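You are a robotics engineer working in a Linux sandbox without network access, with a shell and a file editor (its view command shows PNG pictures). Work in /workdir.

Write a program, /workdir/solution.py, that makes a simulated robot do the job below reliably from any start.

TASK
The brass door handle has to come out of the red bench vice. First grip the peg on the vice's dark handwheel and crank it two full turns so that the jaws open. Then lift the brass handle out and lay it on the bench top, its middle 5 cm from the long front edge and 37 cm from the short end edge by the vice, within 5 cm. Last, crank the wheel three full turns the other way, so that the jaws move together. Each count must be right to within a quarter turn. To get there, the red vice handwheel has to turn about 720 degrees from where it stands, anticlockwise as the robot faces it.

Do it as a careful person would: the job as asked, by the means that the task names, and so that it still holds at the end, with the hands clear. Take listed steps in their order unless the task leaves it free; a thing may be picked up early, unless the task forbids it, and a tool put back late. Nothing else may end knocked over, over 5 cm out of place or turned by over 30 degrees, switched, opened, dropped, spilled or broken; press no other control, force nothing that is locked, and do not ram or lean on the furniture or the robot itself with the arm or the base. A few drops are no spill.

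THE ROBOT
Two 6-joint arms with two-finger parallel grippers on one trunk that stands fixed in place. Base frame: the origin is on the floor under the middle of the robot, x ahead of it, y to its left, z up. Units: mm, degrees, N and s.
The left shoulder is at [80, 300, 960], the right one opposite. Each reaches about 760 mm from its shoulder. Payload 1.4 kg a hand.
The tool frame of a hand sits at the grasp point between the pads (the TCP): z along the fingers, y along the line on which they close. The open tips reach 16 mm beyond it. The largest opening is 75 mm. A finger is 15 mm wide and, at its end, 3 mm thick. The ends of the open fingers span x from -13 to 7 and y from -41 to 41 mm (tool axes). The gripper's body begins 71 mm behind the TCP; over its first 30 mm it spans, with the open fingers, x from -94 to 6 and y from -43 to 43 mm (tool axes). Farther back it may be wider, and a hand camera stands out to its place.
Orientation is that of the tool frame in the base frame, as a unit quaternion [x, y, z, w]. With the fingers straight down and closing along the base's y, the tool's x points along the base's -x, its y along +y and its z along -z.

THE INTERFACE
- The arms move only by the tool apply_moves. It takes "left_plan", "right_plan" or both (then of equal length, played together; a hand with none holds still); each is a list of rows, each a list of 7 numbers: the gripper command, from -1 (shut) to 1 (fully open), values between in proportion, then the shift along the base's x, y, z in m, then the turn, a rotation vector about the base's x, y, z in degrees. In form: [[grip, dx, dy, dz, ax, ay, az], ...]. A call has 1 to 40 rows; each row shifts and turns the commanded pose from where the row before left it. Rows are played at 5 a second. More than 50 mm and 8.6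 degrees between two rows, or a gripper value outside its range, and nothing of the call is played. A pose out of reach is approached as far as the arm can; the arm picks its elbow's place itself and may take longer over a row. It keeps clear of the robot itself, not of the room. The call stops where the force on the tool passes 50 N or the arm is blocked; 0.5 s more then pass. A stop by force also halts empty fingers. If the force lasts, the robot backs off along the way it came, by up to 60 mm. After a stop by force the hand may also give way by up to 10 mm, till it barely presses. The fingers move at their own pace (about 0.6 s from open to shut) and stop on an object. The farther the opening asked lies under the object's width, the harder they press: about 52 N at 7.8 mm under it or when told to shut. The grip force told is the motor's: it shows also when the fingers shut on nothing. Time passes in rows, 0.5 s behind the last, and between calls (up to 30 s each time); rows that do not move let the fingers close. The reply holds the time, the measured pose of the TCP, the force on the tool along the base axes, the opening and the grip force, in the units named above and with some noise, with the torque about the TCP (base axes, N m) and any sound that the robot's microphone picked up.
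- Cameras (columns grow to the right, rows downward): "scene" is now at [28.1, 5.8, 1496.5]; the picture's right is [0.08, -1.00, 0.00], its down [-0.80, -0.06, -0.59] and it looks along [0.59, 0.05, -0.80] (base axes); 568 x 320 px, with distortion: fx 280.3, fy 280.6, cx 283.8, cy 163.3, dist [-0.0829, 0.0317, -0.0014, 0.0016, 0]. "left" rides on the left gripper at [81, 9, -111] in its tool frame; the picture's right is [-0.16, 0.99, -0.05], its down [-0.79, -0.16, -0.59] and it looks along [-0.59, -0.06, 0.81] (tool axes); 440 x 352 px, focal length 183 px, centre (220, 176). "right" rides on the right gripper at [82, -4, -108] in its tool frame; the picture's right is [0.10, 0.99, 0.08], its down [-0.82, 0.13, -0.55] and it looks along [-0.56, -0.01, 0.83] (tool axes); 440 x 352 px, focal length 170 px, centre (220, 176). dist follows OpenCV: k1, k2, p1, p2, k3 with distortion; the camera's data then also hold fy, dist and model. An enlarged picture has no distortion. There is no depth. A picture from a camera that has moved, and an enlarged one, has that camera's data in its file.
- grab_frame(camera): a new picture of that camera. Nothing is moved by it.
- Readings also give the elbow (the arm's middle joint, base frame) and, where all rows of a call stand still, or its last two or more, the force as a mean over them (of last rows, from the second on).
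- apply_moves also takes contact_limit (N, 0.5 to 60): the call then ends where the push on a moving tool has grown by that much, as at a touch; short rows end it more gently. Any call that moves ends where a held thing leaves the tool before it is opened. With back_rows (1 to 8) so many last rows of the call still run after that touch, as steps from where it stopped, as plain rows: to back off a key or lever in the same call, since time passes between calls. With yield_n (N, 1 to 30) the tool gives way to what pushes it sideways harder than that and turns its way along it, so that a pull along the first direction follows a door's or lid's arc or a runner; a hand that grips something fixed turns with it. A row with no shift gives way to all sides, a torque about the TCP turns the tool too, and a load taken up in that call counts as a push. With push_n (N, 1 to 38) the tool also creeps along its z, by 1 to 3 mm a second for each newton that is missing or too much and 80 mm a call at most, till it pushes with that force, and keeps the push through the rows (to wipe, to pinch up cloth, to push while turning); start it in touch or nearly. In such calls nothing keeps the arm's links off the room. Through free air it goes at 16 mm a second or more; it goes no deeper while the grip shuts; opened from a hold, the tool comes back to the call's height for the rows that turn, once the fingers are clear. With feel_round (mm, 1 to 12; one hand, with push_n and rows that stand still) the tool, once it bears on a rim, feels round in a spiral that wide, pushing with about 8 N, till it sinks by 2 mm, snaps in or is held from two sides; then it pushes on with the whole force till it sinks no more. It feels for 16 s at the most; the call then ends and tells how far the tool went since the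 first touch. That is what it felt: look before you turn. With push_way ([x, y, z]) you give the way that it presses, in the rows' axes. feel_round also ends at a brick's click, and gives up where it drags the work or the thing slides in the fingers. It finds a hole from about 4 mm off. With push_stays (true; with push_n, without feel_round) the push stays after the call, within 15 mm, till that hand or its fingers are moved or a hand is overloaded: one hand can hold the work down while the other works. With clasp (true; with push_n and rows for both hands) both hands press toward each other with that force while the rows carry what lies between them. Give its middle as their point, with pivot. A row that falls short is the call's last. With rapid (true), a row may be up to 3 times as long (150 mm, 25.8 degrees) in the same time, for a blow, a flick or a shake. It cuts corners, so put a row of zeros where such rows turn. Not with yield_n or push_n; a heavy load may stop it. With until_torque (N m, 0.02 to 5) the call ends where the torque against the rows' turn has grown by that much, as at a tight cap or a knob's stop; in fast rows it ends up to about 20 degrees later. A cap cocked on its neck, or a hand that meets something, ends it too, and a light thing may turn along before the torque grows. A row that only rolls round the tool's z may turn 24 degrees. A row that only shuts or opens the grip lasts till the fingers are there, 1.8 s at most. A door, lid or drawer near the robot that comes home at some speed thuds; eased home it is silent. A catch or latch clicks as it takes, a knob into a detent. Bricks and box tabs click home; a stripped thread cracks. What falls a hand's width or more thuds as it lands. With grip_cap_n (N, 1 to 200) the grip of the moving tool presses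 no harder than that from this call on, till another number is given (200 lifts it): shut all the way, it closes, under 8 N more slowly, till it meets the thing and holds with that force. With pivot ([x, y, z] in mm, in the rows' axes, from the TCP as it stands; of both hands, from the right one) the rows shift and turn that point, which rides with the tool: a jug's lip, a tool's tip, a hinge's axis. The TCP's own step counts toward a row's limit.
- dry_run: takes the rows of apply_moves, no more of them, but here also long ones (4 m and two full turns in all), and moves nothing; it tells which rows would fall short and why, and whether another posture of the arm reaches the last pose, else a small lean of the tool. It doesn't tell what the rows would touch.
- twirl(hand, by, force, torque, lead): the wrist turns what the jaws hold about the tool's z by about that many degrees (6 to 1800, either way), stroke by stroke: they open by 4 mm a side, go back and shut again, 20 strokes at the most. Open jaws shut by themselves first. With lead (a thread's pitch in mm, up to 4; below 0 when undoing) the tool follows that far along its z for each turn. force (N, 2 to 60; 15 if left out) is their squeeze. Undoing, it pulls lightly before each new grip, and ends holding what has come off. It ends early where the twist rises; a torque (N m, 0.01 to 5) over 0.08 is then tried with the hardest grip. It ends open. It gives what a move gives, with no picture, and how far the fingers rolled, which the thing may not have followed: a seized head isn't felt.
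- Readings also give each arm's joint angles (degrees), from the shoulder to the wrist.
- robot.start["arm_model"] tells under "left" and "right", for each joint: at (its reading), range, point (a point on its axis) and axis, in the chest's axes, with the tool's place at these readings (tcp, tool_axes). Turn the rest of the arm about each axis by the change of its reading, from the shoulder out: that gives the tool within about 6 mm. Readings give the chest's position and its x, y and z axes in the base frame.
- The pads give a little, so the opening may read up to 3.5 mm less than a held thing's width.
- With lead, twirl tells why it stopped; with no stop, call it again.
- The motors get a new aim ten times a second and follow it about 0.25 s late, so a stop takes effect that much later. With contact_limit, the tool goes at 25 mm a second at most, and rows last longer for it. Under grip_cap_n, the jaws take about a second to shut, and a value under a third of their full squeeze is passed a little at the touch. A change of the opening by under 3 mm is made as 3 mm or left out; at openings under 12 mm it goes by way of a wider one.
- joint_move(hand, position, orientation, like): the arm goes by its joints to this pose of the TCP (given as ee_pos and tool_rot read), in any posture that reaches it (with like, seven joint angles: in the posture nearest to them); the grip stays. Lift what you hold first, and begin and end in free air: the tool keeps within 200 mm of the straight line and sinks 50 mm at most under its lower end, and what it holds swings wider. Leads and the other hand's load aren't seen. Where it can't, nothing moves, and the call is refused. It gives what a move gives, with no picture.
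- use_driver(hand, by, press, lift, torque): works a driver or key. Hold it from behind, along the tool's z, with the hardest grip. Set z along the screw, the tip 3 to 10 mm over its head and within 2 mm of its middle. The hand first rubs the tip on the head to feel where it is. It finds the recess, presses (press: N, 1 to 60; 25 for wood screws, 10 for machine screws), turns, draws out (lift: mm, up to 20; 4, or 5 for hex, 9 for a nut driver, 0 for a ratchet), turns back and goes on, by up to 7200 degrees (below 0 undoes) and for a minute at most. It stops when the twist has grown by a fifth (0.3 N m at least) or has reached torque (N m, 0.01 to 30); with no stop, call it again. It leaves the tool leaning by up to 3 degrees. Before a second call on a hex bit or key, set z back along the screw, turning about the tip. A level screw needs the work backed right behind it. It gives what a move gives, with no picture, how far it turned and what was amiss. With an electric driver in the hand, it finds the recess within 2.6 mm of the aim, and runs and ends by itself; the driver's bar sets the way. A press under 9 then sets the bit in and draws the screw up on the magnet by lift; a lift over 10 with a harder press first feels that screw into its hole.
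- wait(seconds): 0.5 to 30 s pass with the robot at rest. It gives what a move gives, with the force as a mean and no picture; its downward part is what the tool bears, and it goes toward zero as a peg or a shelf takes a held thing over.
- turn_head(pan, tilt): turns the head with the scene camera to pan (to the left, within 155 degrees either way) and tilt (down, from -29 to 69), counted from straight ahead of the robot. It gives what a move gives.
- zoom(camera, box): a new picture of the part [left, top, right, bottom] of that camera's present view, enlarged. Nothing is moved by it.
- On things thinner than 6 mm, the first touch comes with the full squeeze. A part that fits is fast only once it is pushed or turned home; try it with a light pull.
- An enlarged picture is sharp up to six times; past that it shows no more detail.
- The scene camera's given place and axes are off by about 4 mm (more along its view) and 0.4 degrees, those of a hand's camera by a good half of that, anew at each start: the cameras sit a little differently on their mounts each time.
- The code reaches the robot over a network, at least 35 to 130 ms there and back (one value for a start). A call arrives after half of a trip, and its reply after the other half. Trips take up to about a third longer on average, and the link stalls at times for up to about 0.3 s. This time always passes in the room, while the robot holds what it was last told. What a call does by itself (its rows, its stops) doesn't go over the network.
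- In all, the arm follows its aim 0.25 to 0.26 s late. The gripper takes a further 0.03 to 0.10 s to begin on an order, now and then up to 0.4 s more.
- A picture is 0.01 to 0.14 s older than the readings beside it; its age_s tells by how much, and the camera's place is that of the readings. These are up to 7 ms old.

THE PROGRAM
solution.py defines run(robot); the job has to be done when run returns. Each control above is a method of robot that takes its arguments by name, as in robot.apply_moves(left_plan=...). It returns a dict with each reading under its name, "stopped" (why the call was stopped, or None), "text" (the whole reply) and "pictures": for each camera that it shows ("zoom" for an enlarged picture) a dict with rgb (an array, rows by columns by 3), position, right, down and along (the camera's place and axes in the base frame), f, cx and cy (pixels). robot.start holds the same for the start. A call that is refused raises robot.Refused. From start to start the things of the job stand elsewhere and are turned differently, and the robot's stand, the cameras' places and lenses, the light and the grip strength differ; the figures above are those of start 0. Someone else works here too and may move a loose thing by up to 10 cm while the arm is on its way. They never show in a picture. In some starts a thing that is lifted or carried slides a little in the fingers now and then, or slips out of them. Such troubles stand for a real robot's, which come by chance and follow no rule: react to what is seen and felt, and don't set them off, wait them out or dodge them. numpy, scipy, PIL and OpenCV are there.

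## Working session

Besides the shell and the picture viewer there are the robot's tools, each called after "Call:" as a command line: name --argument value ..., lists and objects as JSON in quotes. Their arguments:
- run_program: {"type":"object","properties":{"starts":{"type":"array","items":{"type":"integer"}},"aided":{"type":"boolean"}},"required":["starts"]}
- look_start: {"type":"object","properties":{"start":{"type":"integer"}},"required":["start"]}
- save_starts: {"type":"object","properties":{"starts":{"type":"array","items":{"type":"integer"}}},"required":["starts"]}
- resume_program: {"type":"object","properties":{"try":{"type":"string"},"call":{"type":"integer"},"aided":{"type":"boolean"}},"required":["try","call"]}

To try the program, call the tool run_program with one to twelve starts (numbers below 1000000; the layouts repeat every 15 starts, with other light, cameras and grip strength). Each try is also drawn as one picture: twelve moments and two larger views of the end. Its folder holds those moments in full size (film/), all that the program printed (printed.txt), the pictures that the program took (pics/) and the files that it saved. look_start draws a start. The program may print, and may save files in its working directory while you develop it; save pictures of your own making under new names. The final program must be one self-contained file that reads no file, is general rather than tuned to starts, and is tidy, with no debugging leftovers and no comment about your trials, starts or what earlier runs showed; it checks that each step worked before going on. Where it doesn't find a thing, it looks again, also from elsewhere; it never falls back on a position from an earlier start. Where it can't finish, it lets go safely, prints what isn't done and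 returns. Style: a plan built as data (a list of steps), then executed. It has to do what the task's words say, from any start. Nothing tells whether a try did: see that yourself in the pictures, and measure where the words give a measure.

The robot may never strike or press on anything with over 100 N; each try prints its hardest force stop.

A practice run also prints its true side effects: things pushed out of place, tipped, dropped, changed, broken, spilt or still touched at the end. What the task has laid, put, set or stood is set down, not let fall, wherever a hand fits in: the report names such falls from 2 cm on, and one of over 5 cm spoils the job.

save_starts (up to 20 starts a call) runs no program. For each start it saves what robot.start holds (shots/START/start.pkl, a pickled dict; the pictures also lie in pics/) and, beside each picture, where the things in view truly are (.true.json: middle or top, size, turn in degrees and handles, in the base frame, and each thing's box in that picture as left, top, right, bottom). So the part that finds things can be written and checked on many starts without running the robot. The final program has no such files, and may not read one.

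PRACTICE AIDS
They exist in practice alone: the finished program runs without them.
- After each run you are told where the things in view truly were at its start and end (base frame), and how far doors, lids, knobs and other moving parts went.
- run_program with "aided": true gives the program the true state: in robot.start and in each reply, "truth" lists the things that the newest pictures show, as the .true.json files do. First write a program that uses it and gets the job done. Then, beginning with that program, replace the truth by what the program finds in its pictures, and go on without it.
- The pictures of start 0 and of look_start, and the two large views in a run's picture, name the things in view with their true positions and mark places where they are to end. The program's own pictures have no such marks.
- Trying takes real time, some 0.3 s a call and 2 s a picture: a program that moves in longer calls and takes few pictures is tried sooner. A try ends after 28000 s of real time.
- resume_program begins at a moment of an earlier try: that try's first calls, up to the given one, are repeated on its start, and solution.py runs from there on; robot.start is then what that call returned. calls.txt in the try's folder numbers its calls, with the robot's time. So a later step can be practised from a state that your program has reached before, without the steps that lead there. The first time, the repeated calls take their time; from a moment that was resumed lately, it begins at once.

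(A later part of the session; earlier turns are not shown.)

View /tmp/a.png

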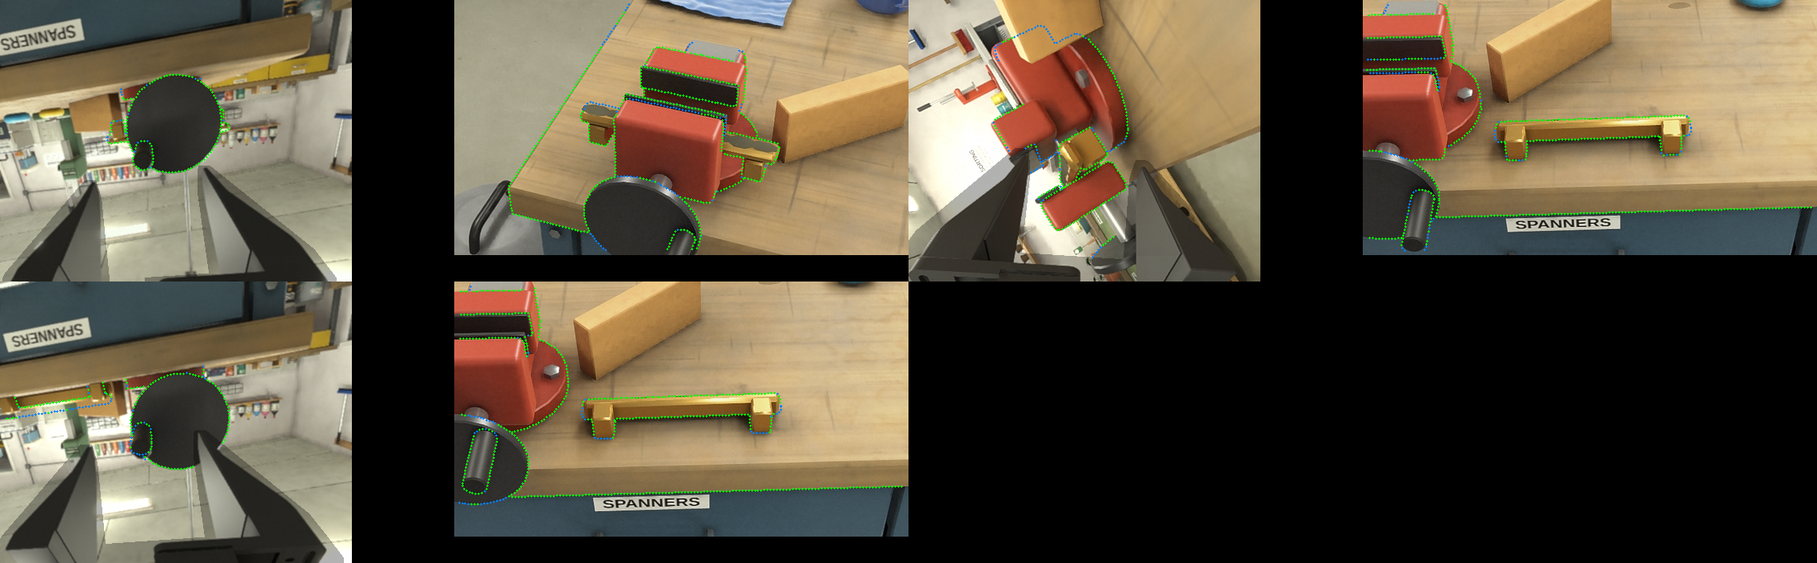

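```bash
cd /workdir && ls dev runs && wc -l dev/p*.py && cat dev/p1_geom.py
```

```text
dev:
base.py
e1.py
e2.py
e3.py
e4.py
e5.py
ed.py
hook.py
kin.py
lg.sh
lib.py
mk.sh
mont.py
p1_geom.py
p2_see.py
p3_arm.py
p4_job.py
p5_handle.py
p6_plan.py
reach.py
reach2.py
reach3.py
t1.py
t10.py
t11.py
t2.py
t3.py
t4.py
t5.py
t6.py
t7.py
t8.py
t9.py
v4.py
vis0.py
vis1.py

runs:
002_start0
002_start1
003_start0
003_start1
004_start1
005_start0
006_start1
006_start16
007_start0
008_start12
008_start15
008_start2
008_start25
009_start0
009_start1
009_start14
010_start0
010_start1
010_start14
012_start12
012_start14
012_start2
012_start3
012_start4
012_start5
013_start14
013_start5
  250 dev/p1_geom.py
  384 dev/p2_see.py
  154 dev/p3_arm.py
  235 dev/p4_job.py
  220 dev/p5_handle.py
   22 dev/p6_plan.py
 1265 total
"""Crank the bench vice open, lay its brass handle on the bench, crank it shut.

An outline model of the vice, the handle and the bench corner is fitted to the
pictures. The head camera tells where things are; each hand's camera tells how
far that hand is from its readings. The job itself is the list PLAN at the end.

Units are mm and degrees. A pose is a 4 x 4 matrix; a step is six numbers, a
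shift and a rotation vector. The vice frame has its origin on the screw's axis
at the fixed jaw's face: x to the right, y away from the wheel, z up.
"""
import copy
import functools
import itertools
from dataclasses import dataclass, field, replace

import cv2
import numpy as np
from scipy.spatial import ConvexHull
from scipy.spatial.transform import Rotation


class Trouble(Exception):
    """A step did not work."""


class Mishap(Trouble):
    """Something went wrong that another attempt may put right."""


# ------------------------------------------------------------------ geometry

X, Y, Z = np.eye(3)
norm = np.linalg.norm


def unit(vector):
    return np.asarray(vector, float) / norm(vector)


def ramp(value, zero, one):
    return np.clip((value - zero) / (one - zero), 0, 1)


def wrap(angle):
    return (angle + 180) % 360 - 180


def rotation(vector):
    return cv2.Rodrigues(np.radians(np.asarray(vector, float)))[0]


def pose(point=(0, 0, 0), axes=np.eye(3)):
    matrix = np.eye(4)
    matrix[:3, :3], matrix[:3, 3] = axes, point
    return matrix


def turned(vector):
    return pose(axes=rotation(vector))


def apply(matrix, points):
    return np.asarray(points, float) @ matrix[:3, :3].T + matrix[:3, 3]


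def nudge(start, step):
    return pose(start[:3, 3] + step[:3], rotation(step[3:]) @ start[:3, :3])


def step_between(start, end):
    turn = Rotation.from_matrix(end[:3, :3] @ start[:3, :3].T)
    return np.r_[end[:3, 3] - start[:3, 3], turn.as_rotvec(degrees=True)]


def line(start, end, shift=25, turn=10):
    """Poses after start up to end, no farther apart than shift and turn."""
    step = step_between(start, end)
    count = int(max(norm(step[:3]) / shift, norm(step[3:]) / turn)) + 1
    return [nudge(start, step * (i + 1) / count) for i in range(count)]


def raised(start, height):
    return pose(height * Z) @ start


def drawn_back(tool, distance):
    return tool @ pose(-distance * Z)


# -------------------------------------------------------------------- shapes
# The proportions of the things. Their common size is measured at each start.

PITCH = 6            # jaw travel per turn of the wheel
CRANK_RADIUS = 42
PEG_RADIUS = 10
PEG_END = -159       # y of the peg's free end when the jaws are shut
JAW_TOP = 66
BENCH_TOP = -60
HALF_LENGTH = 100    # of the handle
FOOT_AT = 80         # from the handle's middle to the middle of a foot
HALF_HEIGHT = 17     # of the handle on its feet
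HALF_WIDTH = 14
BAR_AT = 11          # height of the bar's axis over the handle's middle


def box(x, y, z, radius=0):
    """Corner points of a box with rounded edges."""
    low, high = np.array([x, y, z], float).T
    bulge = np.array([unit(d) for d in itertools.product((0, 1), repeat=3) if any(d)])
    corner = (high - low) / 2 - radius + radius * (bulge if radius else bulge[:1])
    return np.vstack([(low + high) / 2 + corner * signs
                      for signs in itertools.product((-1, 1), repeat=3)])


def cylinder(axis, span, radius, centre=(0, 0), sides=28):
    angles = np.linspace(0, 2 * np.pi, sides, endpoint=False)
    ring = centre + radius * np.c_[np.cos(angles), np.sin(angles)]
    return np.vstack([np.insert(ring, axis, end, axis=1) for end in span])


class Part:
    """A convex piece of one colour that moves with its group."""

    def __init__(self, group, colour, points):
        self.group, self.colour, self.points = group, colour, points
        self.faces = np.unique(ConvexHull(points).equations.round(5), axis=0)

    def distance(self, points):
        """Least distance of the points (group's frame) from the piece."""
        return (points @ self.faces[:, :3].T + self.faces[:, 3]).max(axis=1).min()

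    def depths(self, eye, rays):
        """Where each ray (group's frame) enters the piece; inf for a miss."""
        slope = rays @ self.faces[:, :3].T + 1e-12
        depth = -(self.faces[:, :3] @ eye + self.faces[:, 3]) / slope
        enter = np.where(slope < 0, depth, 0).max(axis=1)
        leave = np.where(slope > 0, depth, np.inf).min(axis=1)
        return np.where(enter < leave, enter, np.inf)


PARTS = [
    Part("body", "red", cylinder(2, (BENCH_TOP, -42.5), 70, (0, 35))),
    Part("body", "red", box((-34, 34), (7, 126), (-42.5, 23), 8)),
    Part("body", "steel", box((-25, 25), (58, 112), (23, 28))),
    Part("body", "red", box((-50, 50), (4.5, 46), (12.5, 64), 6)),
    Part("body", "dark", box((-50, 50), (0, 4.5), (40, 64.5), 1)),
    Part("slide", "dark", box((-50, 50), (-4.5, 0), (40, 64.5), 1)),
    Part("slide", "red", box((-50, 50), (-39, -4), (-20.5, JAW_TOP), 6)),
    Part("slide", "steel", box((-15, 15), (-5, 50), (-15, 15))),
    Part("slide", "steel", cylinder(1, (-96, -38), 11, sides=12)),
    Part("slide", "dark", cylinder(1, (-104.5, -96), 54.7)),
    Part("peg", "dark", cylinder(1, (PEG_END, -104), PEG_RADIUS, (CRANK_RADIUS, 0), 16)),
    Part("handle", "brass", box((-HALF_LENGTH, HALF_LENGTH), (-12, 12), (5, HALF_HEIGHT), 4)),
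    *(Part("handle", "brass",
           box((x - 10, x + 10), (-HALF_WIDTH, HALF_WIDTH), (-HALF_HEIGHT, 5), 2))
      for x in (-FOOT_AT, FOOT_AT)),
    Part("bench", "wood", box((0, 720), (0, 720), (BENCH_TOP - 40, BENCH_TOP))),
]
WHOLE_BENCH = Part("bench", "wood", box((0, 2400), (0, 900), (-1000, BENCH_TOP)))
VICE = ("body", "slide", "peg")
FIXTURES = VICE + ("bench",)
EVERYTHING = FIXTURES + ("handle",)


def grid(x, y, z, spacing=12):
    """Points that fill a box."""
    lines = [np.linspace(low, high, int((high - low) / spacing) + 2) for low, high in (x, y, z)]
    return np.array(list(itertools.product(*lines)))


def finger_points(gap, side):
    """Points on one finger, in the tool frame."""
    lengths, backs, thicknesses = (-70, -52, -38, 16), (-94, -88, -60, -10), (25, 25, 19, 3)
    return np.array([(x, side * (gap / 2 + y), z) for z in np.linspace(-70, 16, 11)
                     for x in np.linspace(np.interp(z, lengths, backs), 6, 8)
                     for y in (0, np.interp(z, lengths, thicknesses))])


@functools.lru_cache(None)
def hand_points(gap):
    """Points on the fingers, the palm, the wrist and the camera on its stalk."""
    palm = grid((-94, 6), (-43, 43), (-90, -71), 20)
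    wrist = cylinder(2, (-115, -140, -170, -205), 36, (-44, 0), 10)
    stalk = np.linspace((0, 0, -111), (70, 0, -111), 6)
    camera = grid((68, 95), (-18, 18), (-124, -97), 20)
    return np.vstack([finger_points(gap, -1), finger_points(gap, 1), palm, wrist, stalk, camera])


@dataclass(frozen=True, eq=False)
class Scene:
    """What is believed of the vice, the handle and the bench."""

    origin: np.ndarray
    yaw: float
    scale: float = 1.0
    gap: float = 2 * HALF_WIDTH     # between the jaws
    peg: float = 0.0                # anticlockwise from three o'clock, counting whole turns
    front: float = 0.0              # y of the bench's front edge
    end: float = 0.0                # x of the bench's end edge
    handle: np.ndarray = field(default_factory=lambda: pose((0, -18, 10)))

    @property
    def frame(self):
        return pose(self.origin, rotation(self.yaw * Z))

    def to_base(self, local):
        return self.frame @ pose(self.scale * local[:3, 3], local[:3, :3])

    def to_vice(self, base):
        local = np.linalg.inv(self.frame) @ base
        return pose(local[:3, 3] / self.scale, local[:3, :3])

    def placements(self):
        """For each group, the map from its own frame to the base frame."""
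        body = self.frame @ pose(axes=self.scale * np.eye(3))
        slide = body @ pose(-self.gap * Y)
        return {"body": body, "slide": slide, "peg": slide @ turned(-self.peg * Y),
                "handle": body @ self.handle, "bench": body @ pose((self.end, self.front, 0))}

    def point(self, group, point=(0, 0, 0)):
        return apply(self.placements()[group], point)

    def cranked(self, angle):
        return replace(self, peg=self.peg + angle, gap=self.gap + PITCH * angle / 360)

    def changed(self, changes):
        values = {}
        for name, change in changes.items():
            if name == "handle":
                values[name] = nudge(self.handle, change)
            else:
                values[name] = getattr(self, name) + np.squeeze(change)
        return replace(self, **values)

    def depths(self, eye, rays, groups):
        """For each part and ray from the eye, where the ray enters the part."""
        depths, placed = np.full((len(PARTS), len(rays)), np.inf), self.placements()
        for index, part in enumerate(PARTS):
            if part.group in groups:
                back = np.linalg.inv(placed[part.group])
                depths[index] = part.depths(apply(back, eye), rays @ back[:3, :3].T)
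        return depths

    def clearance(self, points, groups=EVERYTHING):
        local = {group: apply(np.linalg.inv(matrix), points)
                 for group, matrix in self.placements().items() if group in groups}
        return self.scale * min(part.distance(local[part.group])
                                for part in PARTS + [WHOLE_BENCH] if part.group in groups)
```

```bash
cd /workdir && cat dev/p2_see.py
```

```text
# -------------------------------------------------------------------- seeing

HEAD_DOUBT = (2, 2, 2, 0.2, 0.2, 0.2)   # how far a camera may be from its given pose
HAND_DOUBT = (7, 7, 7, 4, 4, 4)
GOOD_FIT = 0.5                          # share of an outline that has to lie on edges
FAR = 1e5


class View:
    """A picture with its camera; error is a step about the pivot."""

    def __init__(self, picture, tool=None, gap=None):
        self.rgb = np.ascontiguousarray(picture["rgb"], np.uint8)
        self.size = np.array(self.rgb.shape[1::-1])
        self.focal = picture["f"]
        self.centre = np.array([picture["cx"], picture["cy"]]) - 0.5
        if picture.get("dist") is not None:
            matrix = np.c_[np.diag([self.focal, self.focal, 0])[:, :2], np.r_[self.centre, 1]]
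            self.rgb = cv2.undistort(self.rgb, matrix, np.array(picture["dist"], float))
        axes = np.column_stack([picture[name] for name in ("right", "down", "along")])
        self.given = self.camera = pose(picture["position"], Rotation.from_matrix(axes).as_matrix())
        self.error = np.zeros(6)
        self.on_hand = tool is not None
        self.pivot = (tool if self.on_hand else self.given)[:3, 3]
        self.doubt = HAND_DOUBT if self.on_hand else HEAD_DOUBT
        self.free = np.ones(self.rgb.shape[:2], np.float32)
        if self.on_hand:
            self._mask_hand(tool, gap)
        self._sort_colours()

    def _mask_hand(self, tool, gap):
        palm = box((-94, 6), (-60, 60), (-110, -60))
        for points in (finger_points(gap, -1), finger_points(gap, 1), palm):
            self.fill(self.free, apply(tool, points), 0)
        rim = int(0.04 * self.focal)
        self.free = cv2.erode(self.free, np.ones((rim, rim), np.uint8))

    def _sort_colours(self):
        self.smooth = cv2.GaussianBlur(self.rgb.astype(np.float32), (0, 0), 0.8)
        red, green, blue = self.smooth.transpose(2, 0, 1)
        light = red + green + blue + 30
        redness, yellowness = (red + blue - 2 * green) / light, (green - blue) / light
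        not_red = ramp(redness, 0.15, 0.08)
        wood = ramp((red - blue) / light, 0.06, 0.14) * not_red
        olive = np.log((green + 8) / np.sqrt((red + 8) * (blue + 8)))
        olive -= np.median(np.append(olive[wood > 0.5], 0))
        brass = ramp(olive, 0.04, 0.09) * ramp((red - blue) / light, 0.03, 0.07)
        self.colours = {
            "red": ramp(redness, 0.1, 0.2) * ramp((red - blue) / light, 0.05, 0.12),
            "dark": ramp(light, 330, 240) * ramp(np.hypot(redness, yellowness), 0.12, 0.06),
            "brass": brass,
            "tarnish": brass * ramp(olive, 0.22, 0.16),
            "wood": wood,
        }

    def corrected(self, error):
        view = copy.copy(self)
        view.error = error
        view.camera = nudge(pose(self.pivot), error) @ pose(-self.pivot) @ self.given
        return view

    @property
    def eye(self):
        return self.camera[:3, 3]

    def depth(self, points):
        return (points - self.eye) @ self.camera[:3, 2]

    def project(self, points):
        local = (points - self.eye) @ self.camera[:3, :3]
        return self.centre + self.focal * local[..., :2] / np.maximum(local[..., 2:], 1)

    def rays(self, pixels):
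        flat = (np.asarray(pixels) - self.centre) / self.focal
        return flat @ self.camera[:3, :2].T + self.camera[:3, 2]

    def fill(self, image, points, value):
        hull = cv2.convexHull(self.project(points).round().astype(np.int32))
        cv2.fillConvexPoly(image, hull, value)


def pick(image, pixels):
    """The image's values at an array of rows of pixels; zero outside it."""
    return cv2.remap(image, pixels.astype(np.float32), None, cv2.INTER_LINEAR)


class Outline:
    """Points along the outlines that the parts of some groups show in a view."""

    def __init__(self, view, scene, groups, hiding=EVERYTHING):
        self.view = view
        placed = scene.placements()
        rows = np.vstack([np.empty((0, 8))] + [
            self._trace(index, placed[part.group])
            for index, part in enumerate(PARTS) if part.group in groups and part.colour in view.colours])
        rows = rows[np.all((rows[:, 4:6] > 5) & (rows[:, 4:6] < view.size - 6), axis=1)]
        rows = rows[view.free[rows[:, 5].astype(int), rows[:, 4].astype(int)] > 0]
        if hiding and len(rows):
            rows = rows[self._shown(rows, scene, hiding)]
        parts = [PARTS[int(index)] for index in rows[:, 0]]
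        self.group = np.array([part.group for part in parts], str)
        self.colour = np.array([part.colour for part in parts], str)
        self.points, self.pixels, self.normals = rows[:, 1:4], rows[:, 4:6], rows[:, 6:8]

    def _trace(self, index, placement):
        """Rows of part number, point, pixel and outward normal, 4 pixels apart."""
        points = PARTS[index].points
        corners = apply(placement, points)
        depth, pixels = self.view.depth(corners), self.view.project(corners)
        if depth.min() < 20:
            return np.empty((0, 8))
        first = cv2.convexHull(pixels.astype(np.float32), returnPoints=False)[:, 0]
        second = np.roll(first, -1)
        ends = np.r_[0, np.cumsum(norm(pixels[second] - pixels[first], axis=1))]
        along = np.arange(0, ends[-1], 4)
        edge = np.searchsorted(ends, along, "right") - 1
        a, b, length = first[edge], second[edge], np.diff(ends)[edge, None]
        share = (along - ends[edge])[:, None] / length
        near, far = share / depth[b, None], (1 - share) / depth[a, None]
        way = (pixels[b] - pixels[a]) / length
        return np.c_[np.full(len(a), index), (near * points[b] + far * points[a]) / (near + far),
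                     pixels[a] + share * length * way, way[:, 1], -way[:, 0]]

    def _shown(self, rows, scene, hiding):
        """Which points are neither hidden nor set against their own colour."""
        own, count = rows[:, 0].astype(int), len(rows)
        rays = self.view.rays(np.vstack([rows[:, 4:6] + side * rows[:, 6:8] for side in (-1.5, 1.5)]))
        depths = np.vstack([scene.depths(self.view.eye, rays, hiding), np.full(2 * count, FAR)])
        inner, outer = depths[:, :count], depths[:, count:]
        colours = np.array(["peg" if part.group == "peg" else part.colour for part in PARTS] + [""])
        return ((inner.argmin(axis=0) == own) & (outer.min(axis=0) > inner.min(axis=0) - 6)
                & (colours[outer.argmin(axis=0)] != colours[own]))

    def match(self, reach):
        """Seek each point's edge within reach pixels; return how good the edges are."""
        self.targets, self.weights = self.pixels, np.zeros(len(self.pixels))
        if not len(self.pixels):
            return self.weights
        offsets = np.arange(-reach - 3, reach + 4)
        across = self.pixels[:, None] + offsets[:, None] * self.normals[:, None]
        sideways = self.normals[:, None, ::-1] * (-1.5, 1.5)

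        def profile(image):
            return sum(pick(image, across + side * sideways) for side in (-1, 0, 1)) / 3

        rgb, own = profile(self.view.smooth), np.zeros(across.shape[:2])
        for colour in set(self.colour):
            own[self.colour == colour] = profile(self.view.colours[colour])[self.colour == colour]
        slope = norm(rgb[:, 4:-2] - rgb[:, 2:-4], axis=2)
        inside = np.maximum(own[:, :-6], own[:, 1:-5])
        outside = np.minimum(own[:, 6:], own[:, 5:-1]) * (self.group != "peg")[:, None]
        fits = (0.1 + inside) * (1.15 - outside)
        fits[self.colour == "brass"] = 0.5 + 0.5 * fits[self.colour == "brass"]   # it has bright glints
        score = slope / (slope + 0.1 * norm(rgb[:, 3:-3], axis=2) + 2) * fits
        score *= np.exp(-0.5 * (offsets[3:-3] / reach) ** 2)
        free = pick(self.view.free, across)
        score *= free[:, :-6] * free[:, 6:]
        peaks = (slope[:, 1:-1] >= slope[:, :-2]) & (slope[:, 1:-1] >= slope[:, 2:])
        score = score[:, 1:-1] * peaks
        best = score.argmax(axis=1) + 1
        before, at, after = (slope[np.arange(len(best)), best + i] for i in (-1, 0, 1))
        between = np.clip((after - before) / np.maximum(2 * (2 * at - before - after), 1e-6), -0.5, 0.5)
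        self.targets = self.pixels + (best - reach + between)[:, None] * self.normals
        self.weights = score.max(axis=1)
        return self.weights

    def misses(self, view, placed):
        """Pixels from each point to its edge."""
        points = np.empty_like(self.points)
        for group, matrix in placed.items():
            points[self.group == group] = apply(matrix, self.points[self.group == group])
        return ((view.project(points) - self.targets) * self.normals).sum(axis=1)


def agreement(view, scene, groups):
    """The share of these groups' outline that lies on edges of the right colour."""
    outline = Outline(view, scene, groups)
    weights = outline.match(3)
    near = norm(outline.targets - outline.pixels, axis=1) < 1.6
    return np.sum(near & (weights > 0.15)) / max(len(weights), 20)


def best_guess(view, scenes, group):
    """The scene in which the group's outline meets the best edges."""
    def merit(scene):
        weights = Outline(view, scene, (group,), hiding=()).match(3)
        return weights.sum() / max(len(weights), 20)
    return max(scenes, key=merit)


def refine(scene, views, doubts, groups=EVERYTHING, reaches=(10, 7, 5, 4, 3)):
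    """Fit the fields named in doubts, and each camera's error, to the edges."""
    spreads = [np.atleast_1d(doubt) for doubt in (*doubts.values(), *(v.doubt for v in views))]
    cuts, spread = np.cumsum([len(s) for s in spreads])[:-1], np.concatenate(spreads)
    values = np.zeros(len(spread))
    values[-6 * len(views):] = np.concatenate([view.error / view.doubt for view in views])

    def unpack(values):
        pieces = np.split(values * spread, cuts)
        return (scene.changed(dict(zip(doubts, pieces))),
                [view.corrected(error) for view, error in zip(views, pieces[len(doubts):])])

    def misses(values, outlines):
        guess, cameras = unpack(values)
        placed = guess.placements()
        return np.concatenate([o.misses(view, placed) for o, view in zip(outlines, cameras)])

    for reach in reaches:
        guess, cameras = unpack(values)
        outlines = [Outline(view, guess, set(groups) - {"bench"} if view.on_hand else groups, groups)
                    for view in cameras]
        trust = 0.3 * np.concatenate([outline.match(reach) for outline in outlines])
        miss, identity = misses(values, outlines), np.eye(len(values))
        slopes = np.column_stack([misses(values + 1e-3 * row, outlines) - miss for row in identity]) * 1e3
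        change = np.zeros(len(values))
        for width in reach * np.array([1, 0.7, 0.5, 0.35, 0.25, 0.25]):
            weighted = slopes.T * trust / (1 + ((miss + slopes @ change) / width) ** 2)
            change = -np.linalg.solve(weighted @ slopes + identity, weighted @ miss + values)
        values = values + change
    return unpack(values)


def colour_match(view, scene, groups, reach):
    """Slide a drawing of the groups over the picture: best merit and its pixel shift."""
    placed = scene.placements()
    pieces = [(apply(placed[part.group], part.points), part.colour)
              for part in PARTS if part.group in groups]
    pieces.sort(key=lambda piece: -norm(piece[0].mean(axis=0) - view.eye))
    merit, energy = 0, 1e-6
    for colour in {own for _, own in pieces} & set(view.colours):
        drawing = np.zeros_like(view.free)
        for points, own in pieces:
            view.fill(drawing, points, float(own == colour))
        drawing, seen = cv2.pyrDown(drawing), cv2.pyrDown(view.colours[colour] * view.free)
        drawing -= cv2.GaussianBlur(drawing, (0, 0), 6)
        merit = merit + cv2.matchTemplate(np.pad(seen, reach // 2), drawing, cv2.TM_CCORR)
        energy += np.sum(drawing ** 2)
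    _, best, _, place = cv2.minMaxLoc(merit)
    return best / np.sqrt(energy), 2 * (np.array(place) - reach // 2)


def red_spots(view, height):
    """Red patches that could be a vice within reach, taken to be at that height."""
    mask = cv2.morphologyEx(np.uint8(view.colours["red"] > 0.6), cv2.MORPH_CLOSE, np.ones((9, 9)))
    _, _, stats, centres = cv2.connectedComponentsWithStats(mask)
    spots = []
    for area, ray in zip(stats[1:, cv2.CC_STAT_AREA], view.rays(centres[1:])):
        depth = (height - view.eye[2]) / min(ray[2], -1e-3)
        spot, width = view.eye + depth * ray, np.sqrt(area) * depth / view.focal
        if norm(spot[:2]) < 1100 and 50 < width < 260:
            spots.append((abs(np.log(width / 130)), spot))
    return [spot for _, spot in sorted(spots, key=lambda pair: pair[0])]


def recognise_vice(view, spot):
    """Fit the vice to a close view of a red spot, its size not yet known."""
    facing = np.degrees(np.arctan2(spot[1], spot[0])) - 90
    groups, guesses = ("body", "slide"), []
    for yaw, farther in itertools.product(np.arange(-84, 85, 8) + facing, (0.92, 1, 1.08)):
        scene = Scene(view.eye + farther * (spot - view.eye), yaw)
        merit, shift = colour_match(view, scene, groups, 70)
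        origin = view.eye + view.depth(scene.origin) * view.rays(view.project(scene.origin) + shift)
        guesses.append((merit, replace(scene, origin=origin)))
    guesses.sort(key=lambda pair: -pair[0])
    doubts = {"origin": (40, 40, 40), "yaw": 8, "gap": 5}
    fits = [refine(scene, [view], doubts, groups, (12, 10, 7, 5, 4))[0] for _, scene in guesses[:3]]
    return max(fits, key=lambda scene: agreement(view, scene, groups))


def seek_peg(view, scene):
    return best_guess(view, [replace(scene, peg=scene.peg + a) for a in range(-180, 180, 3)], "peg")


def seek_bench_corner(view, scene):
    scene = replace(scene, end=-300)
    scene = best_guess(view, [replace(scene, front=y) for y in range(-150, -20, 2)], "bench")
    return best_guess(view, [replace(scene, end=x) for x in range(-300, -70, 2)], "bench")


def align_hand_view(view, scene, groups, middle):
    """Turn and shift a hand's camera till the groups round that point lie where they are seen."""
    pivot, guesses = pose(view.pivot), []

    def placed(camera):
        return view.corrected(step_between(pivot, camera @ np.linalg.inv(view.given) @ pivot))

    sight = middle - view.eye
    for farther, roll in itertools.product(np.linspace(-0.16, 0.16, 9), (-7, -3.5, 0, 3.5, 7)):
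        moved = placed(nudge(view.camera, np.r_[-farther * sight, roll * unit(sight)]))
        merit, shift = colour_match(moved, scene, groups, 80)
        seen = unit(moved.rays(moved.project(middle) + shift))
        swing = np.r_[0, 0, 0, np.degrees(np.cross(seen, unit(sight)))]
        guesses.append((merit, placed(nudge(moved.camera, swing))))
    guesses.sort(key=lambda pair: -pair[0])
    fits = [refine(scene, [guess], {}, groups, (20, 14, 10, 7, 5, 4))[1][0] for _, guess in guesses[:4]]
    return max(fits, key=lambda fit: agreement(fit, scene, groups))


class HandleSearch:
    """Rates the ways in which the handle could lie on the vice and the bench.

    A place is x, y and yaw of the handle in the vice frame. Its height and
    pitch follow from what it would rest on; roll tells which face is up.
    """

    CELL = 4                # mm to a cell of the height map, pixels to one of the depth map
    CORNER = (-300, -200)   # where the height map begins
    STATIONS = np.linspace(-HALF_LENGTH, HALF_LENGTH, 21)

    def __init__(self, view, scene):
        self.view, self.scene = view, scene
        cells = self.CELL * np.mgrid[:150, :240][::-1].reshape(2, -1).T + self.CORNER
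        above = scene.point("body", FAR * Z)
        rays = (scene.point("body", np.insert(cells, 2, 0, axis=1)) - above) / FAR
        heights = FAR - scene.depths(above, rays, FIXTURES).min(axis=0)
        self.heights = np.float32(heights.clip(-1000)).reshape(150, 240)
        pixels = np.mgrid[:view.size[1]:self.CELL, :view.size[0]:self.CELL][::-1]
        depths = scene.depths(view.eye, view.rays(pixels.reshape(2, -1).T), VICE).min(axis=0)
        self.depths = np.float32(depths.clip(0, 2000)).reshape(pixels.shape[1:])
        self.pixels_per_mm = view.focal / view.depth(scene.point("handle"))
        self.brass = cv2.GaussianBlur(view.colours["brass"], (0, 0), 5 * self.pixels_per_mm)

    def rest(self, places, roll):
        """The handle's middle and axes at each place."""
        at_foot = abs(abs(self.STATIONS) - FOOT_AT) <= 10
        under = {0: np.where(at_foot, HALF_HEIGHT, -5), 180: HALF_HEIGHT}.get(roll, HALF_WIDTH)
        yaw, pitches, lifts = np.radians(places[:, 2]), np.radians(np.arange(-45, 46, 3)), []
        span = self.STATIONS[:, None] * np.c_[np.cos(yaw), np.sin(yaw)][:, None]
        middles, span = np.float32(places[:, None, :2] - self.CORNER), np.float32(span)
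        for cos, sin in np.float32(np.c_[np.cos(pitches), np.sin(pitches)]):
            ground = pick(self.heights, (middles + cos * span) / self.CELL)
            lifts.append((ground + np.float32(cos * under - sin * self.STATIONS)).max(axis=1))
        angles = np.c_[yaw, -pitches[np.argmin(lifts, axis=0)], np.full(len(yaw), np.radians(roll))]
        return np.c_[places[:, :2], np.min(lifts, axis=0)], Rotation.from_euler("ZYX", angles).as_matrix()

    def merits(self, places, roll):
        """Brass where the handle would show, none beside it, and tarnish if its top shows."""
        middles, axes = self.rest(places, roll)

        def seen(image, xs, y, z):
            local = np.array(list(itertools.product(xs, y, z)))
            points = self.scene.point("body", middles[:, None] + local @ axes.swapaxes(1, 2))
            pixels = self.view.project(points)
            shown = pick(self.depths, pixels / self.CELL) > self.view.depth(points)
            return (shown * (pick(image, pixels) - 0.35)).sum(axis=1), pixels

        bar, pixels = seen(self.brass, 0.95 * self.STATIONS, [0], [BAR_AT])
        feet, _ = seen(self.brass, (-FOOT_AT, FOOT_AT), (-9, 0, 9), [-11])
        beyond, _ = seen(self.brass, HALF_LENGTH * np.r_[-1.25, -1.1, 1.1, 1.25], (-3, 3), [BAR_AT])
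        tarnish, _ = seen(self.view.colours["tarnish"], 0.9 * self.STATIONS[::2], [0], [HALF_HEIGHT])
        eye = self.scene.to_vice(self.view.camera)[:3, 3]
        top_shows = np.clip(((eye - middles) * axes[:, :, 2]).sum(axis=1) / 300, -1, 1)
        way = pixels[:, -1:] - pixels[:, :1]
        aside = 23 * self.pixels_per_mm * way[..., ::-1] * (-1, 1) / norm(way, axis=2, keepdims=True)
        beside = sum(pick(self.brass, (pixels + side * aside).clip(0, self.view.size - 1)) for side in (-1, 1))
        return bar + feet + 0.4 * top_shows * tarnish - 0.7 * beyond - 0.7 * beside.sum(axis=1)

    def best(self, reach):
        """For each face up, the best pose within reach of the last one; the likeliest first."""
        found = []
        for roll in (0, 90, 180, 270):
            place = np.r_[self.scene.handle[:2, 3], 0]
            for spans, spacing in (((reach, min(reach, 170), 90), 9), ((12, 12, 10), 2)):
                places = place + grid(*((-span, span) for span in spans), spacing)
                places = places[(places[:, 0] > self.scene.end) & (places[:, 1] > self.scene.front - 30)]
                merits = np.concatenate([self.merits(some, roll) for some in np.array_split(places, 4)])
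                place = places[merits.argmax()]
            (middle,), (axes,) = self.rest(place[None], roll)
            found.append((merits.max(), pose(middle, axes)))
        return sorted(found, key=lambda pair: -pair[0])


def seek_handle(view, scene, reach):
    """The scene with the handle where the view shows it, or None."""
    fits = []
    for merit, handle in HandleSearch(view, scene).best(reach):
        fit, (seen,) = refine(replace(scene, handle=handle), [view],
                              {"handle": (6, 6, 0.7, 3, 2, 3)}, reaches=(6, 5, 4, 3))
        share = agreement(seen, fit, ("handle",))
        if merit > 2.5 and share > 0.7 * GOOD_FIT:
            fits.append((share + merit / 10, fit))
    return max(fits, key=lambda pair: pair[0], default=(0, None))[1]
```

```bash
cd /workdir && cat dev/p3_arm.py dev/p4_job.py
```

```text
# ---------------------------------------------------------------------- arms

WIDE_OPEN = 75
JOINTS = [0, 1, 3, 4, 5, 6]     # the readings that are real joints


class Arm:
    """One arm. Its poses are true ones: the readings plus the error last seen."""

    def __init__(self, robot, side):
        self.robot, self.side, self.reply = robot, side, robot.start
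        self.outward = 1 if side == "left" else -1
        model = robot.start["arm_model"][side]
        chest = pose(robot.start["chest position"], np.transpose(robot.start["chest axes"]))
        self.zero = np.array(model["at"])[JOINTS]
        self.lowest, self.highest = np.array(model["range"])[JOINTS].T
        self.pivots = apply(chest, model["point"])[JOINTS]
        self.axes = [chest[:3, :3] @ unit(model["axis"][i]) for i in JOINTS]
        self.model_tool = chest @ pose(model["tcp"], np.transpose(model["tool_axes"]))
        self.aim = self.reading         # the commanded pose
        self.error = np.zeros(6)        # from the reading to the true pose
        self.trim = np.zeros(6)         # added to commands against sag and friction
        self.opening = self.gap

    @property
    def reading(self):
        axes = Rotation.from_quat(self.reply[f"{self.side}_tool_rot"]).as_matrix()
        return pose(self.reply[f"{self.side}_ee_pos"], axes)

    @property
    def tool(self):
        return nudge(self.reading, self.error)

    @property
    def gap(self):
        return self.reply[f"{self.side}_finger_gap"]

    @property
    def angles(self):
        return np.array(self.reply[f"{self.side}_joint angles"])[JOINTS]

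    def forward(self, angles):
        """The tool's pose and the joints' points and axes at these angles."""
        moved, points, axes = np.eye(4), [], []
        for point, axis, change in zip(self.pivots, self.axes, angles - self.zero):
            points.append(apply(moved, point))
            axes.append(moved[:3, :3] @ axis)
            turn = rotation(change * axis)
            moved = moved @ pose(point - turn @ point, turn)
        return moved @ self.model_tool, np.array(points), np.array(axes)

    def solve(self, tool, angles=None):
        """Joint angles for a pose and their least room to a limit (-1: out of reach)."""
        wanted = nudge(tool, -self.error)
        if angles is None:
            way = apply(wanted, -180 * Z) - self.pivots[0]
            angles = np.array([np.degrees(np.arctan2(way[1], way[0])) * self.axes[0][2], 20, 100, 0, 90, 0])
        for _ in range(25):
            reached, points, axes = self.forward(angles)
            miss = step_between(reached, wanted) * (1, 1, 1, 3, 3, 3)
            if norm(miss) < 1:
                straight_elbow = angles[2] - 15
                return angles, min(*(angles - self.lowest), *(self.highest - angles), straight_elbow)
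            slopes = np.c_[np.radians(np.cross(axes, reached[:3, 3] - points)), 3 * axes]
            change = np.linalg.solve(slopes @ slopes.T + 0.02 * np.eye(6), slopes @ miss)
            angles = np.clip(angles + change * min(1, 30 / abs(change).max()), self.lowest, self.highest)
        return angles, -1

    def room(self, tools, angles=None):
        """The least room to a joint's limit along these poses."""
        least = np.inf
        for tool in tools:
            angles, room = self.solve(tool, angles)
            least = min(least, room)
            if least < 0:
                break
        return least

    def rest_pose(self, swing):
        """High up and swung outward, out of the head camera's way."""
        return pose(self.pivots[0]) @ turned(self.outward * swing * Z) @ pose((330, 0, 130)) @ turned(150 * Y)

    def play(self, steps, **options):
        """Play steps as rows; False if the robot stopped early."""
        grip = 2 * min(self.opening, WIDE_OPEN) / WIDE_OPEN - 1
        for first in range(0, len(steps), 40):
            batch = steps[first:first + 40]
            rows = [np.r_[grip, step[:3] / 1000, step[3:]].tolist() for step in batch]
            self.reply = self.robot.apply_moves(**{f"{self.side}_plan": rows}, **options)
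            for step in batch:
                self.aim = nudge(self.aim, step)
            if self.reply["stopped"] or "out of reach" in self.reply["text"]:
                self.aim = self.reading
                return False
        return True

    def move(self, tools, speed=120, **options):
        """Go through the poses at about that many mm a second."""
        steps, last = [], self.aim
        for tool in tools:
            for command in line(last, nudge(nudge(tool, -self.error), self.trim), speed / 5, 8.5):
                steps.append(step_between(last, command))
                last = command
        return self.play(steps, **options)

    def settle(self, tool, within=2.0, tries=5):
        """Trim the command till the soft arm rests at the pose; return the miss."""
        for _ in range(tries):
            miss = step_between(self.tool, tool)
            if norm(miss[:3]) < within and norm(miss[3:]) < within or norm(self.trim[:3]) > 70:
                break
            self.trim = self.trim + 0.8 * miss
            if not self.move([tool], 60):
                break
        return norm(step_between(self.tool, tool)[:3])

    def relax(self):
        self.trim = np.zeros(6)

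    def set_fingers(self, opening, rows=3):
        self.opening = opening
        self.play([np.zeros(6)] * rows)

    def route(self, scene, goal):
        """Poses that lead to the goal within reach and clear of the bench and the vice."""
        start, hand = self.tool, hand_points(WIDE_OPEN)
        ends = [min(scene.clearance(apply(tool, hand)) - 8, 30) for tool in (start, goal)]
        halfway = nudge(start, step_between(start, goal) / 2)
        detours = [[]] + [[raised(halfway, up)] for up in (60, 120)]
        detours += [[raised(start, first), raised(goal, last)]
                    for first, last in itertools.product((0, 60, 120), repeat=2)]
        detours += [[raised(start, first), self.rest_pose(swing), raised(goal, last)]
                    for swing, first, last in itertools.product((0, 35), (0, 100), (0, 60))]
        for detour in detours:
            stops = [start, *detour, goal]
            tools = [tool for a, b in zip(stops, stops[1:]) for tool in line(a, b)]
            needed = [min(30, *(room + 0.15 * norm(tool[:3, 3] - end[:3, 3])
                                for room, end in zip(ends, (start, goal)))) for tool in tools]
            if (all(scene.clearance(apply(tool, hand)) > room for tool, room in zip(tools, needed))
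                    and self.room(tools, self.angles) > 1):
                return stops[1:]
        raise Trouble(f"the {self.side} arm has no clear way")

    def travel(self, scene, goal):
        """Take the open, empty hand to the goal."""
        self.relax()
        self.opening = WIDE_OPEN
        for _ in range(2):
            if self.move(self.route(scene, goal)):
                break
        if norm(step_between(self.tool, goal)[:3]) > 25:
            raise Trouble(f"the {self.side} arm was stopped on its way")


# ------------------------------------------------------------------- looking

WHEEL_DOUBTS = {"gap": 4, "peg": 6}
FIRST_DOUBTS = {"origin": (40, 40, 40), "yaw": 3, "front": 5, "end": 5,
                "handle": (10, 5, 0.5, 2, 2, 3), **WHEEL_DOUBTS}


class Job:
    """The robot and what it knows so far."""

    def __init__(self, robot):
        self.robot = robot
        self.arms = [Arm(robot, side) for side in ("left", "right")]
        self.wide = View(robot.start["pictures"]["scene"])
        self.scene = None
        self.first_view = None      # the head's close view of the vice
        self.wheel_goal = None      # the peg's angle that the turns so far should give
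        self.carry = None           # how the handle is held
        self.laid = False           # whether the handle was set down, and not let fall

    def turn_head(self, pan, tilt):
        self.robot.turn_head(pan=float(np.clip(pan, -150, 150)), tilt=float(np.clip(tilt, -25, 68)))
        self.wide = View(self.robot.grab_frame(camera="scene")["pictures"]["scene"])

    def face(self, point, aside=0):
        way = unit(point - self.wide.eye)
        if aside or way @ self.wide.camera[:3, 2] < 0.99:
            self.turn_head(np.degrees(np.arctan2(way[1], way[0])) + aside, -np.degrees(np.arcsin(way[2])))

    def zoom(self, camera, size, pixel, times):
        half = size / times / 2
        middle = np.clip(pixel, half, size - half)
        frame = [int(value) for value in np.r_[middle - half, middle + half]]
        return self.robot.zoom(camera=camera, box=frame)["pictures"]["zoom"]

    def head_view(self, point, height=300, aside=0):
        """An enlarged picture round the point that spans about that many mm."""
        self.face(point, aside)
        wide = self.wide
        times = np.clip(wide.size[1] * wide.depth(point) / wide.focal / height, 1.1, 6)
        return View(self.zoom("scene", wide.size, wide.project(point), times))

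    def hand_view(self, arm, point, times=1.5):
        """An enlarged picture round the point from the hand's camera."""
        at_start = View(self.robot.start["pictures"][arm.side])
        in_hand = apply(np.linalg.inv(arm.tool), point)
        pixel = at_start.project(apply(arm.model_tool, in_hand))
        arm.reply = self.robot.wait(seconds=0.5)
        picture = self.zoom(arm.side, at_start.size, pixel, times)
        return View(picture, arm.reading, arm.gap).corrected(arm.error)

    def rest_hands(self, farther=0):
        """Take both hands up and aside, out of the line of sight to the vice."""
        bearing = np.degrees(np.arctan2(self.scene.origin[1], self.scene.origin[0]))
        for arm in self.arms:
            place = arm.rest_pose(max(35, arm.outward * bearing + 30) + farther)
            if norm(step_between(arm.tool, place)[:3]) > 30:
                arm.travel(self.scene, place)

    def looks(self, point, height):
        """Views of the point from the head, each with the head and the hands placed differently."""
        for aside, farther in ((0, 0), (14, 15), (-14, 30)):
            self.rest_hands(farther)
            yield self.head_view(point, height, aside)


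def search_vice(job):
    """Look all round for the vice; True once it is recognised."""
    for pan in (None, 0, 50, -50, 100, -100):
        if pan is not None:
            job.turn_head(pan, 45)
        for spot in red_spots(job.wide, job.robot.start["chest position"][2])[:3]:
            view = job.head_view(spot, 380)
            scene = recognise_vice(view, spot)
            if min(agreement(view, scene, (group,)) for group in ("body", "slide")) > GOOD_FIT:
                job.scene = seek_bench_corner(view, seek_peg(view, scene))
                return True
    return False


def find_vice(job):
    if search_vice(job):
        return
    for arm in job.arms:        # an arm may hide it
        arm.move([raised(arm.tool, 130), arm.rest_pose(35)], contact_limit=20)
    if not search_vice(job):
        raise Trouble("no vice is in sight")


def survey(job):
    """Fit the vice, its peg, the handle and the bench's corner with the arms out of the way."""
    for view in job.looks(job.scene.point("body", (-20, -40, 0)), 320):
        scene, _ = refine(job.scene, [view], FIRST_DOUBTS, ("body", "slide"))
        scene = seek_bench_corner(view, seek_peg(view, scene))
        scene = best_guess(view, [scene.changed({"handle": np.r_[x, np.zeros(5)]})
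                                  for x in range(-30, 31, 2)], "handle")
        scene, (view,) = refine(scene, [view], FIRST_DOUBTS, reaches=(6, 5, 4, 3))
        if min(agreement(view, scene, (group,)) for group in EVERYTHING) > 0.8 * GOOD_FIT:
            job.scene, job.first_view, job.wheel_goal = scene, view, scene.peg
            return
    raise Trouble("the peg, the handle and the bench's corner were not all made out")


def read_wheel(job):
    """Correct the count of the strokes by the peg's angle as the head sees it."""
    expected = job.scene
    for view in job.looks(expected.point("body", (0, -50, 0)), 260):
        scene, (view,) = refine(expected, [view], WHEEL_DOUBTS, ("body", "slide"))
        scene, (view,) = refine(seek_peg(view, scene), [view], WHEEL_DOUBTS, VICE, (5, 4, 3))
        if min(agreement(view, scene, (group,)) for group in VICE) > 0.8 * GOOD_FIT:
            job.scene = expected.cranked(scene.peg - expected.peg)
            return
    raise Trouble("the wheel could not be read")


def calibrate(job, arm, tools, groups, point, doubts):
    """Learn the hand's error from a picture of the groups, taken from the first pose that serves."""
    for tool in tools:
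        arm.travel(job.scene, tool)
        view = align_hand_view(job.hand_view(arm, point), job.scene, groups, point)
        if job.first_view is None:
            scene, (view,) = refine(job.scene, [view], doubts)
        else:       # a second line of sight tells the size of things
            scene, (view, _) = refine(job.scene, [view, job.first_view], {**FIRST_DOUBTS, "scale": 0.04})
        if agreement(view, scene, groups) > GOOD_FIT and norm(view.error / view.doubt) < 5:
            job.scene, job.first_view, arm.error = scene, None, view.error
            return view
    raise Mishap(f"the {arm.side} hand's camera did not make out what it was to grip")


# ------------------------------------------------------------------ cranking
# The peg is fixed to the wheel, so the hand has to roll with it: the wheel is
# cranked in strokes, and between them the open hand rolls back round the peg.

LONGEST_STROKE = 180


def peg_grip(scene, roll, tilt, short=0):
    """The hand's pose on the peg (or short of it), tilted and then rolled round the peg."""
    place = scene.to_vice(pose(scene.point("peg", (CRANK_RADIUS, PEG_END + 20 - short, 0))))
    axes = rotation(-roll * Y) @ rotation(-tilt * X) @ np.column_stack([-Z, -X, Y])
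    return scene.to_base(pose(place[:3, 3], axes)) @ pose((6, 0, 3))


def stroke_poses(scene, roll, tilt, angle, every=7.5):
    return [peg_grip(scene.cranked(a), roll + a, tilt)
            for a in np.linspace(0, angle, int(np.ceil(abs(angle) / every)) + 1)]


def plan_stroke(arm, scene, remaining):
    """Roll, tilt and angle of the longest stroke that the arm can make."""
    for longest in range(LONGEST_STROKE, 0, -30):
        angle = remaining / np.ceil(abs(remaining) / (longest + 8))
        for tilt in (0, 15, 30):
            rolls = [middle - angle / 2 for middle in (0, -15, 15, -30, 30)]
            room, roll = max((arm.room(stroke_poses(scene, r, tilt, angle, 30)), r) for r in rolls)
            if room > 7:
                return roll, tilt, angle
    raise Trouble("the wheel is out of reach")


def crank_arm(job):
    """The arm that reaches round the wheel most easily."""
    def ease(arm):
        return max(arm.room([peg_grip(job.scene.cranked(a), 0, tilt) for a in range(0, 360, 60)])
                   for tilt in (0, 15, 30))
    return max(job.arms, key=ease)


def reach_peg(job, arm):
    """Look at the peg from the hand, then put the open fingers round it."""
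    looks = [peg_grip(job.scene, roll, tilt, 85) for roll in (0, -30, 30) for tilt in (15, 30, 45, 60)]
    looks = [tool for tool in looks if arm.room([tool]) > 7][:4]
    calibrate(job, arm, looks, VICE, job.scene.point("slide", (0, -90, 0)), {})
    roll, tilt, _ = plan_stroke(arm, job.scene, job.wheel_goal - job.scene.peg)
    for way_in in ((roll, tilt), (0, 15), (0, 30)):
        tools = [peg_grip(job.scene, *way_in, short) for short in (55, 25, 0)]
        if arm.room(tools) > 5:
            arm.travel(job.scene, tools[0])
            arm.settle(tools[0], 3)
            arm.move(tools, 50)
            return way_in
    raise Trouble("the peg is out of reach")


def make_stroke(job, arm, held):
    """Roll back from the (roll, tilt) held, grip and crank. Returns those at the end, and success."""
    roll, tilt, angle = plan_stroke(arm, job.scene, job.wheel_goal - job.scene.peg)
    count = int(norm(np.subtract(held, (roll, tilt))) / 8) + 2
    arm.relax()
    arm.move([peg_grip(job.scene, *between) for between in np.linspace(held, (roll, tilt), count)])
    if arm.settle(peg_grip(job.scene, roll, tilt), 3) > 10:
        return (roll, tilt), False
    before = arm.tool
    arm.set_fingers(0)
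    went_well = holds_peg(job, arm)
    if went_well:
        arm.relax()
        went_well = arm.move(stroke_poses(job.scene, roll, tilt, angle)) and holds_peg(job, arm)
    rolled = -step_between(before, arm.tool)[3:] @ job.scene.frame[:3, 1]
    rolled = angle / 2 + wrap(rolled - angle / 2)
    job.scene = job.scene.cranked(rolled)
    arm.set_fingers(WIDE_OPEN)
    return (roll + rolled, tilt), went_well and abs(rolled) > abs(angle) / 2


def holds_peg(job, arm):
    return abs(arm.gap - 2 * PEG_RADIUS * job.scene.scale) < 4


def leave_peg(job, arm, held):
    for way_out in (held, (0, 15), (0, 30)):
        tools = [peg_grip(job.scene, *between) for between in np.linspace(held, way_out, 6)]
        tools += [peg_grip(job.scene, *way_out, short) for short in (30, 60)]
        if arm.room(tools) > 3:
            break
    arm.relax()
    arm.move(tools, 80)


def crank(job, turns):
    """Crank the wheel by its peg; turns above zero are anticlockwise and open the jaws."""
    job.wheel_goal += 360 * turns
    arm = crank_arm(job)
    for _ in range(5):
        held, went_well = reach_peg(job, arm), True
        while went_well and abs(job.wheel_goal - job.scene.peg) > 12:
            held, went_well = make_stroke(job, arm, held)
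        leave_peg(job, arm, held)
        read_wheel(job)
        if abs(job.wheel_goal - job.scene.peg) < 30:
            return
    raise Trouble(f"the wheel is {abs(job.wheel_goal - job.scene.peg):.0f} degrees off its count")
```

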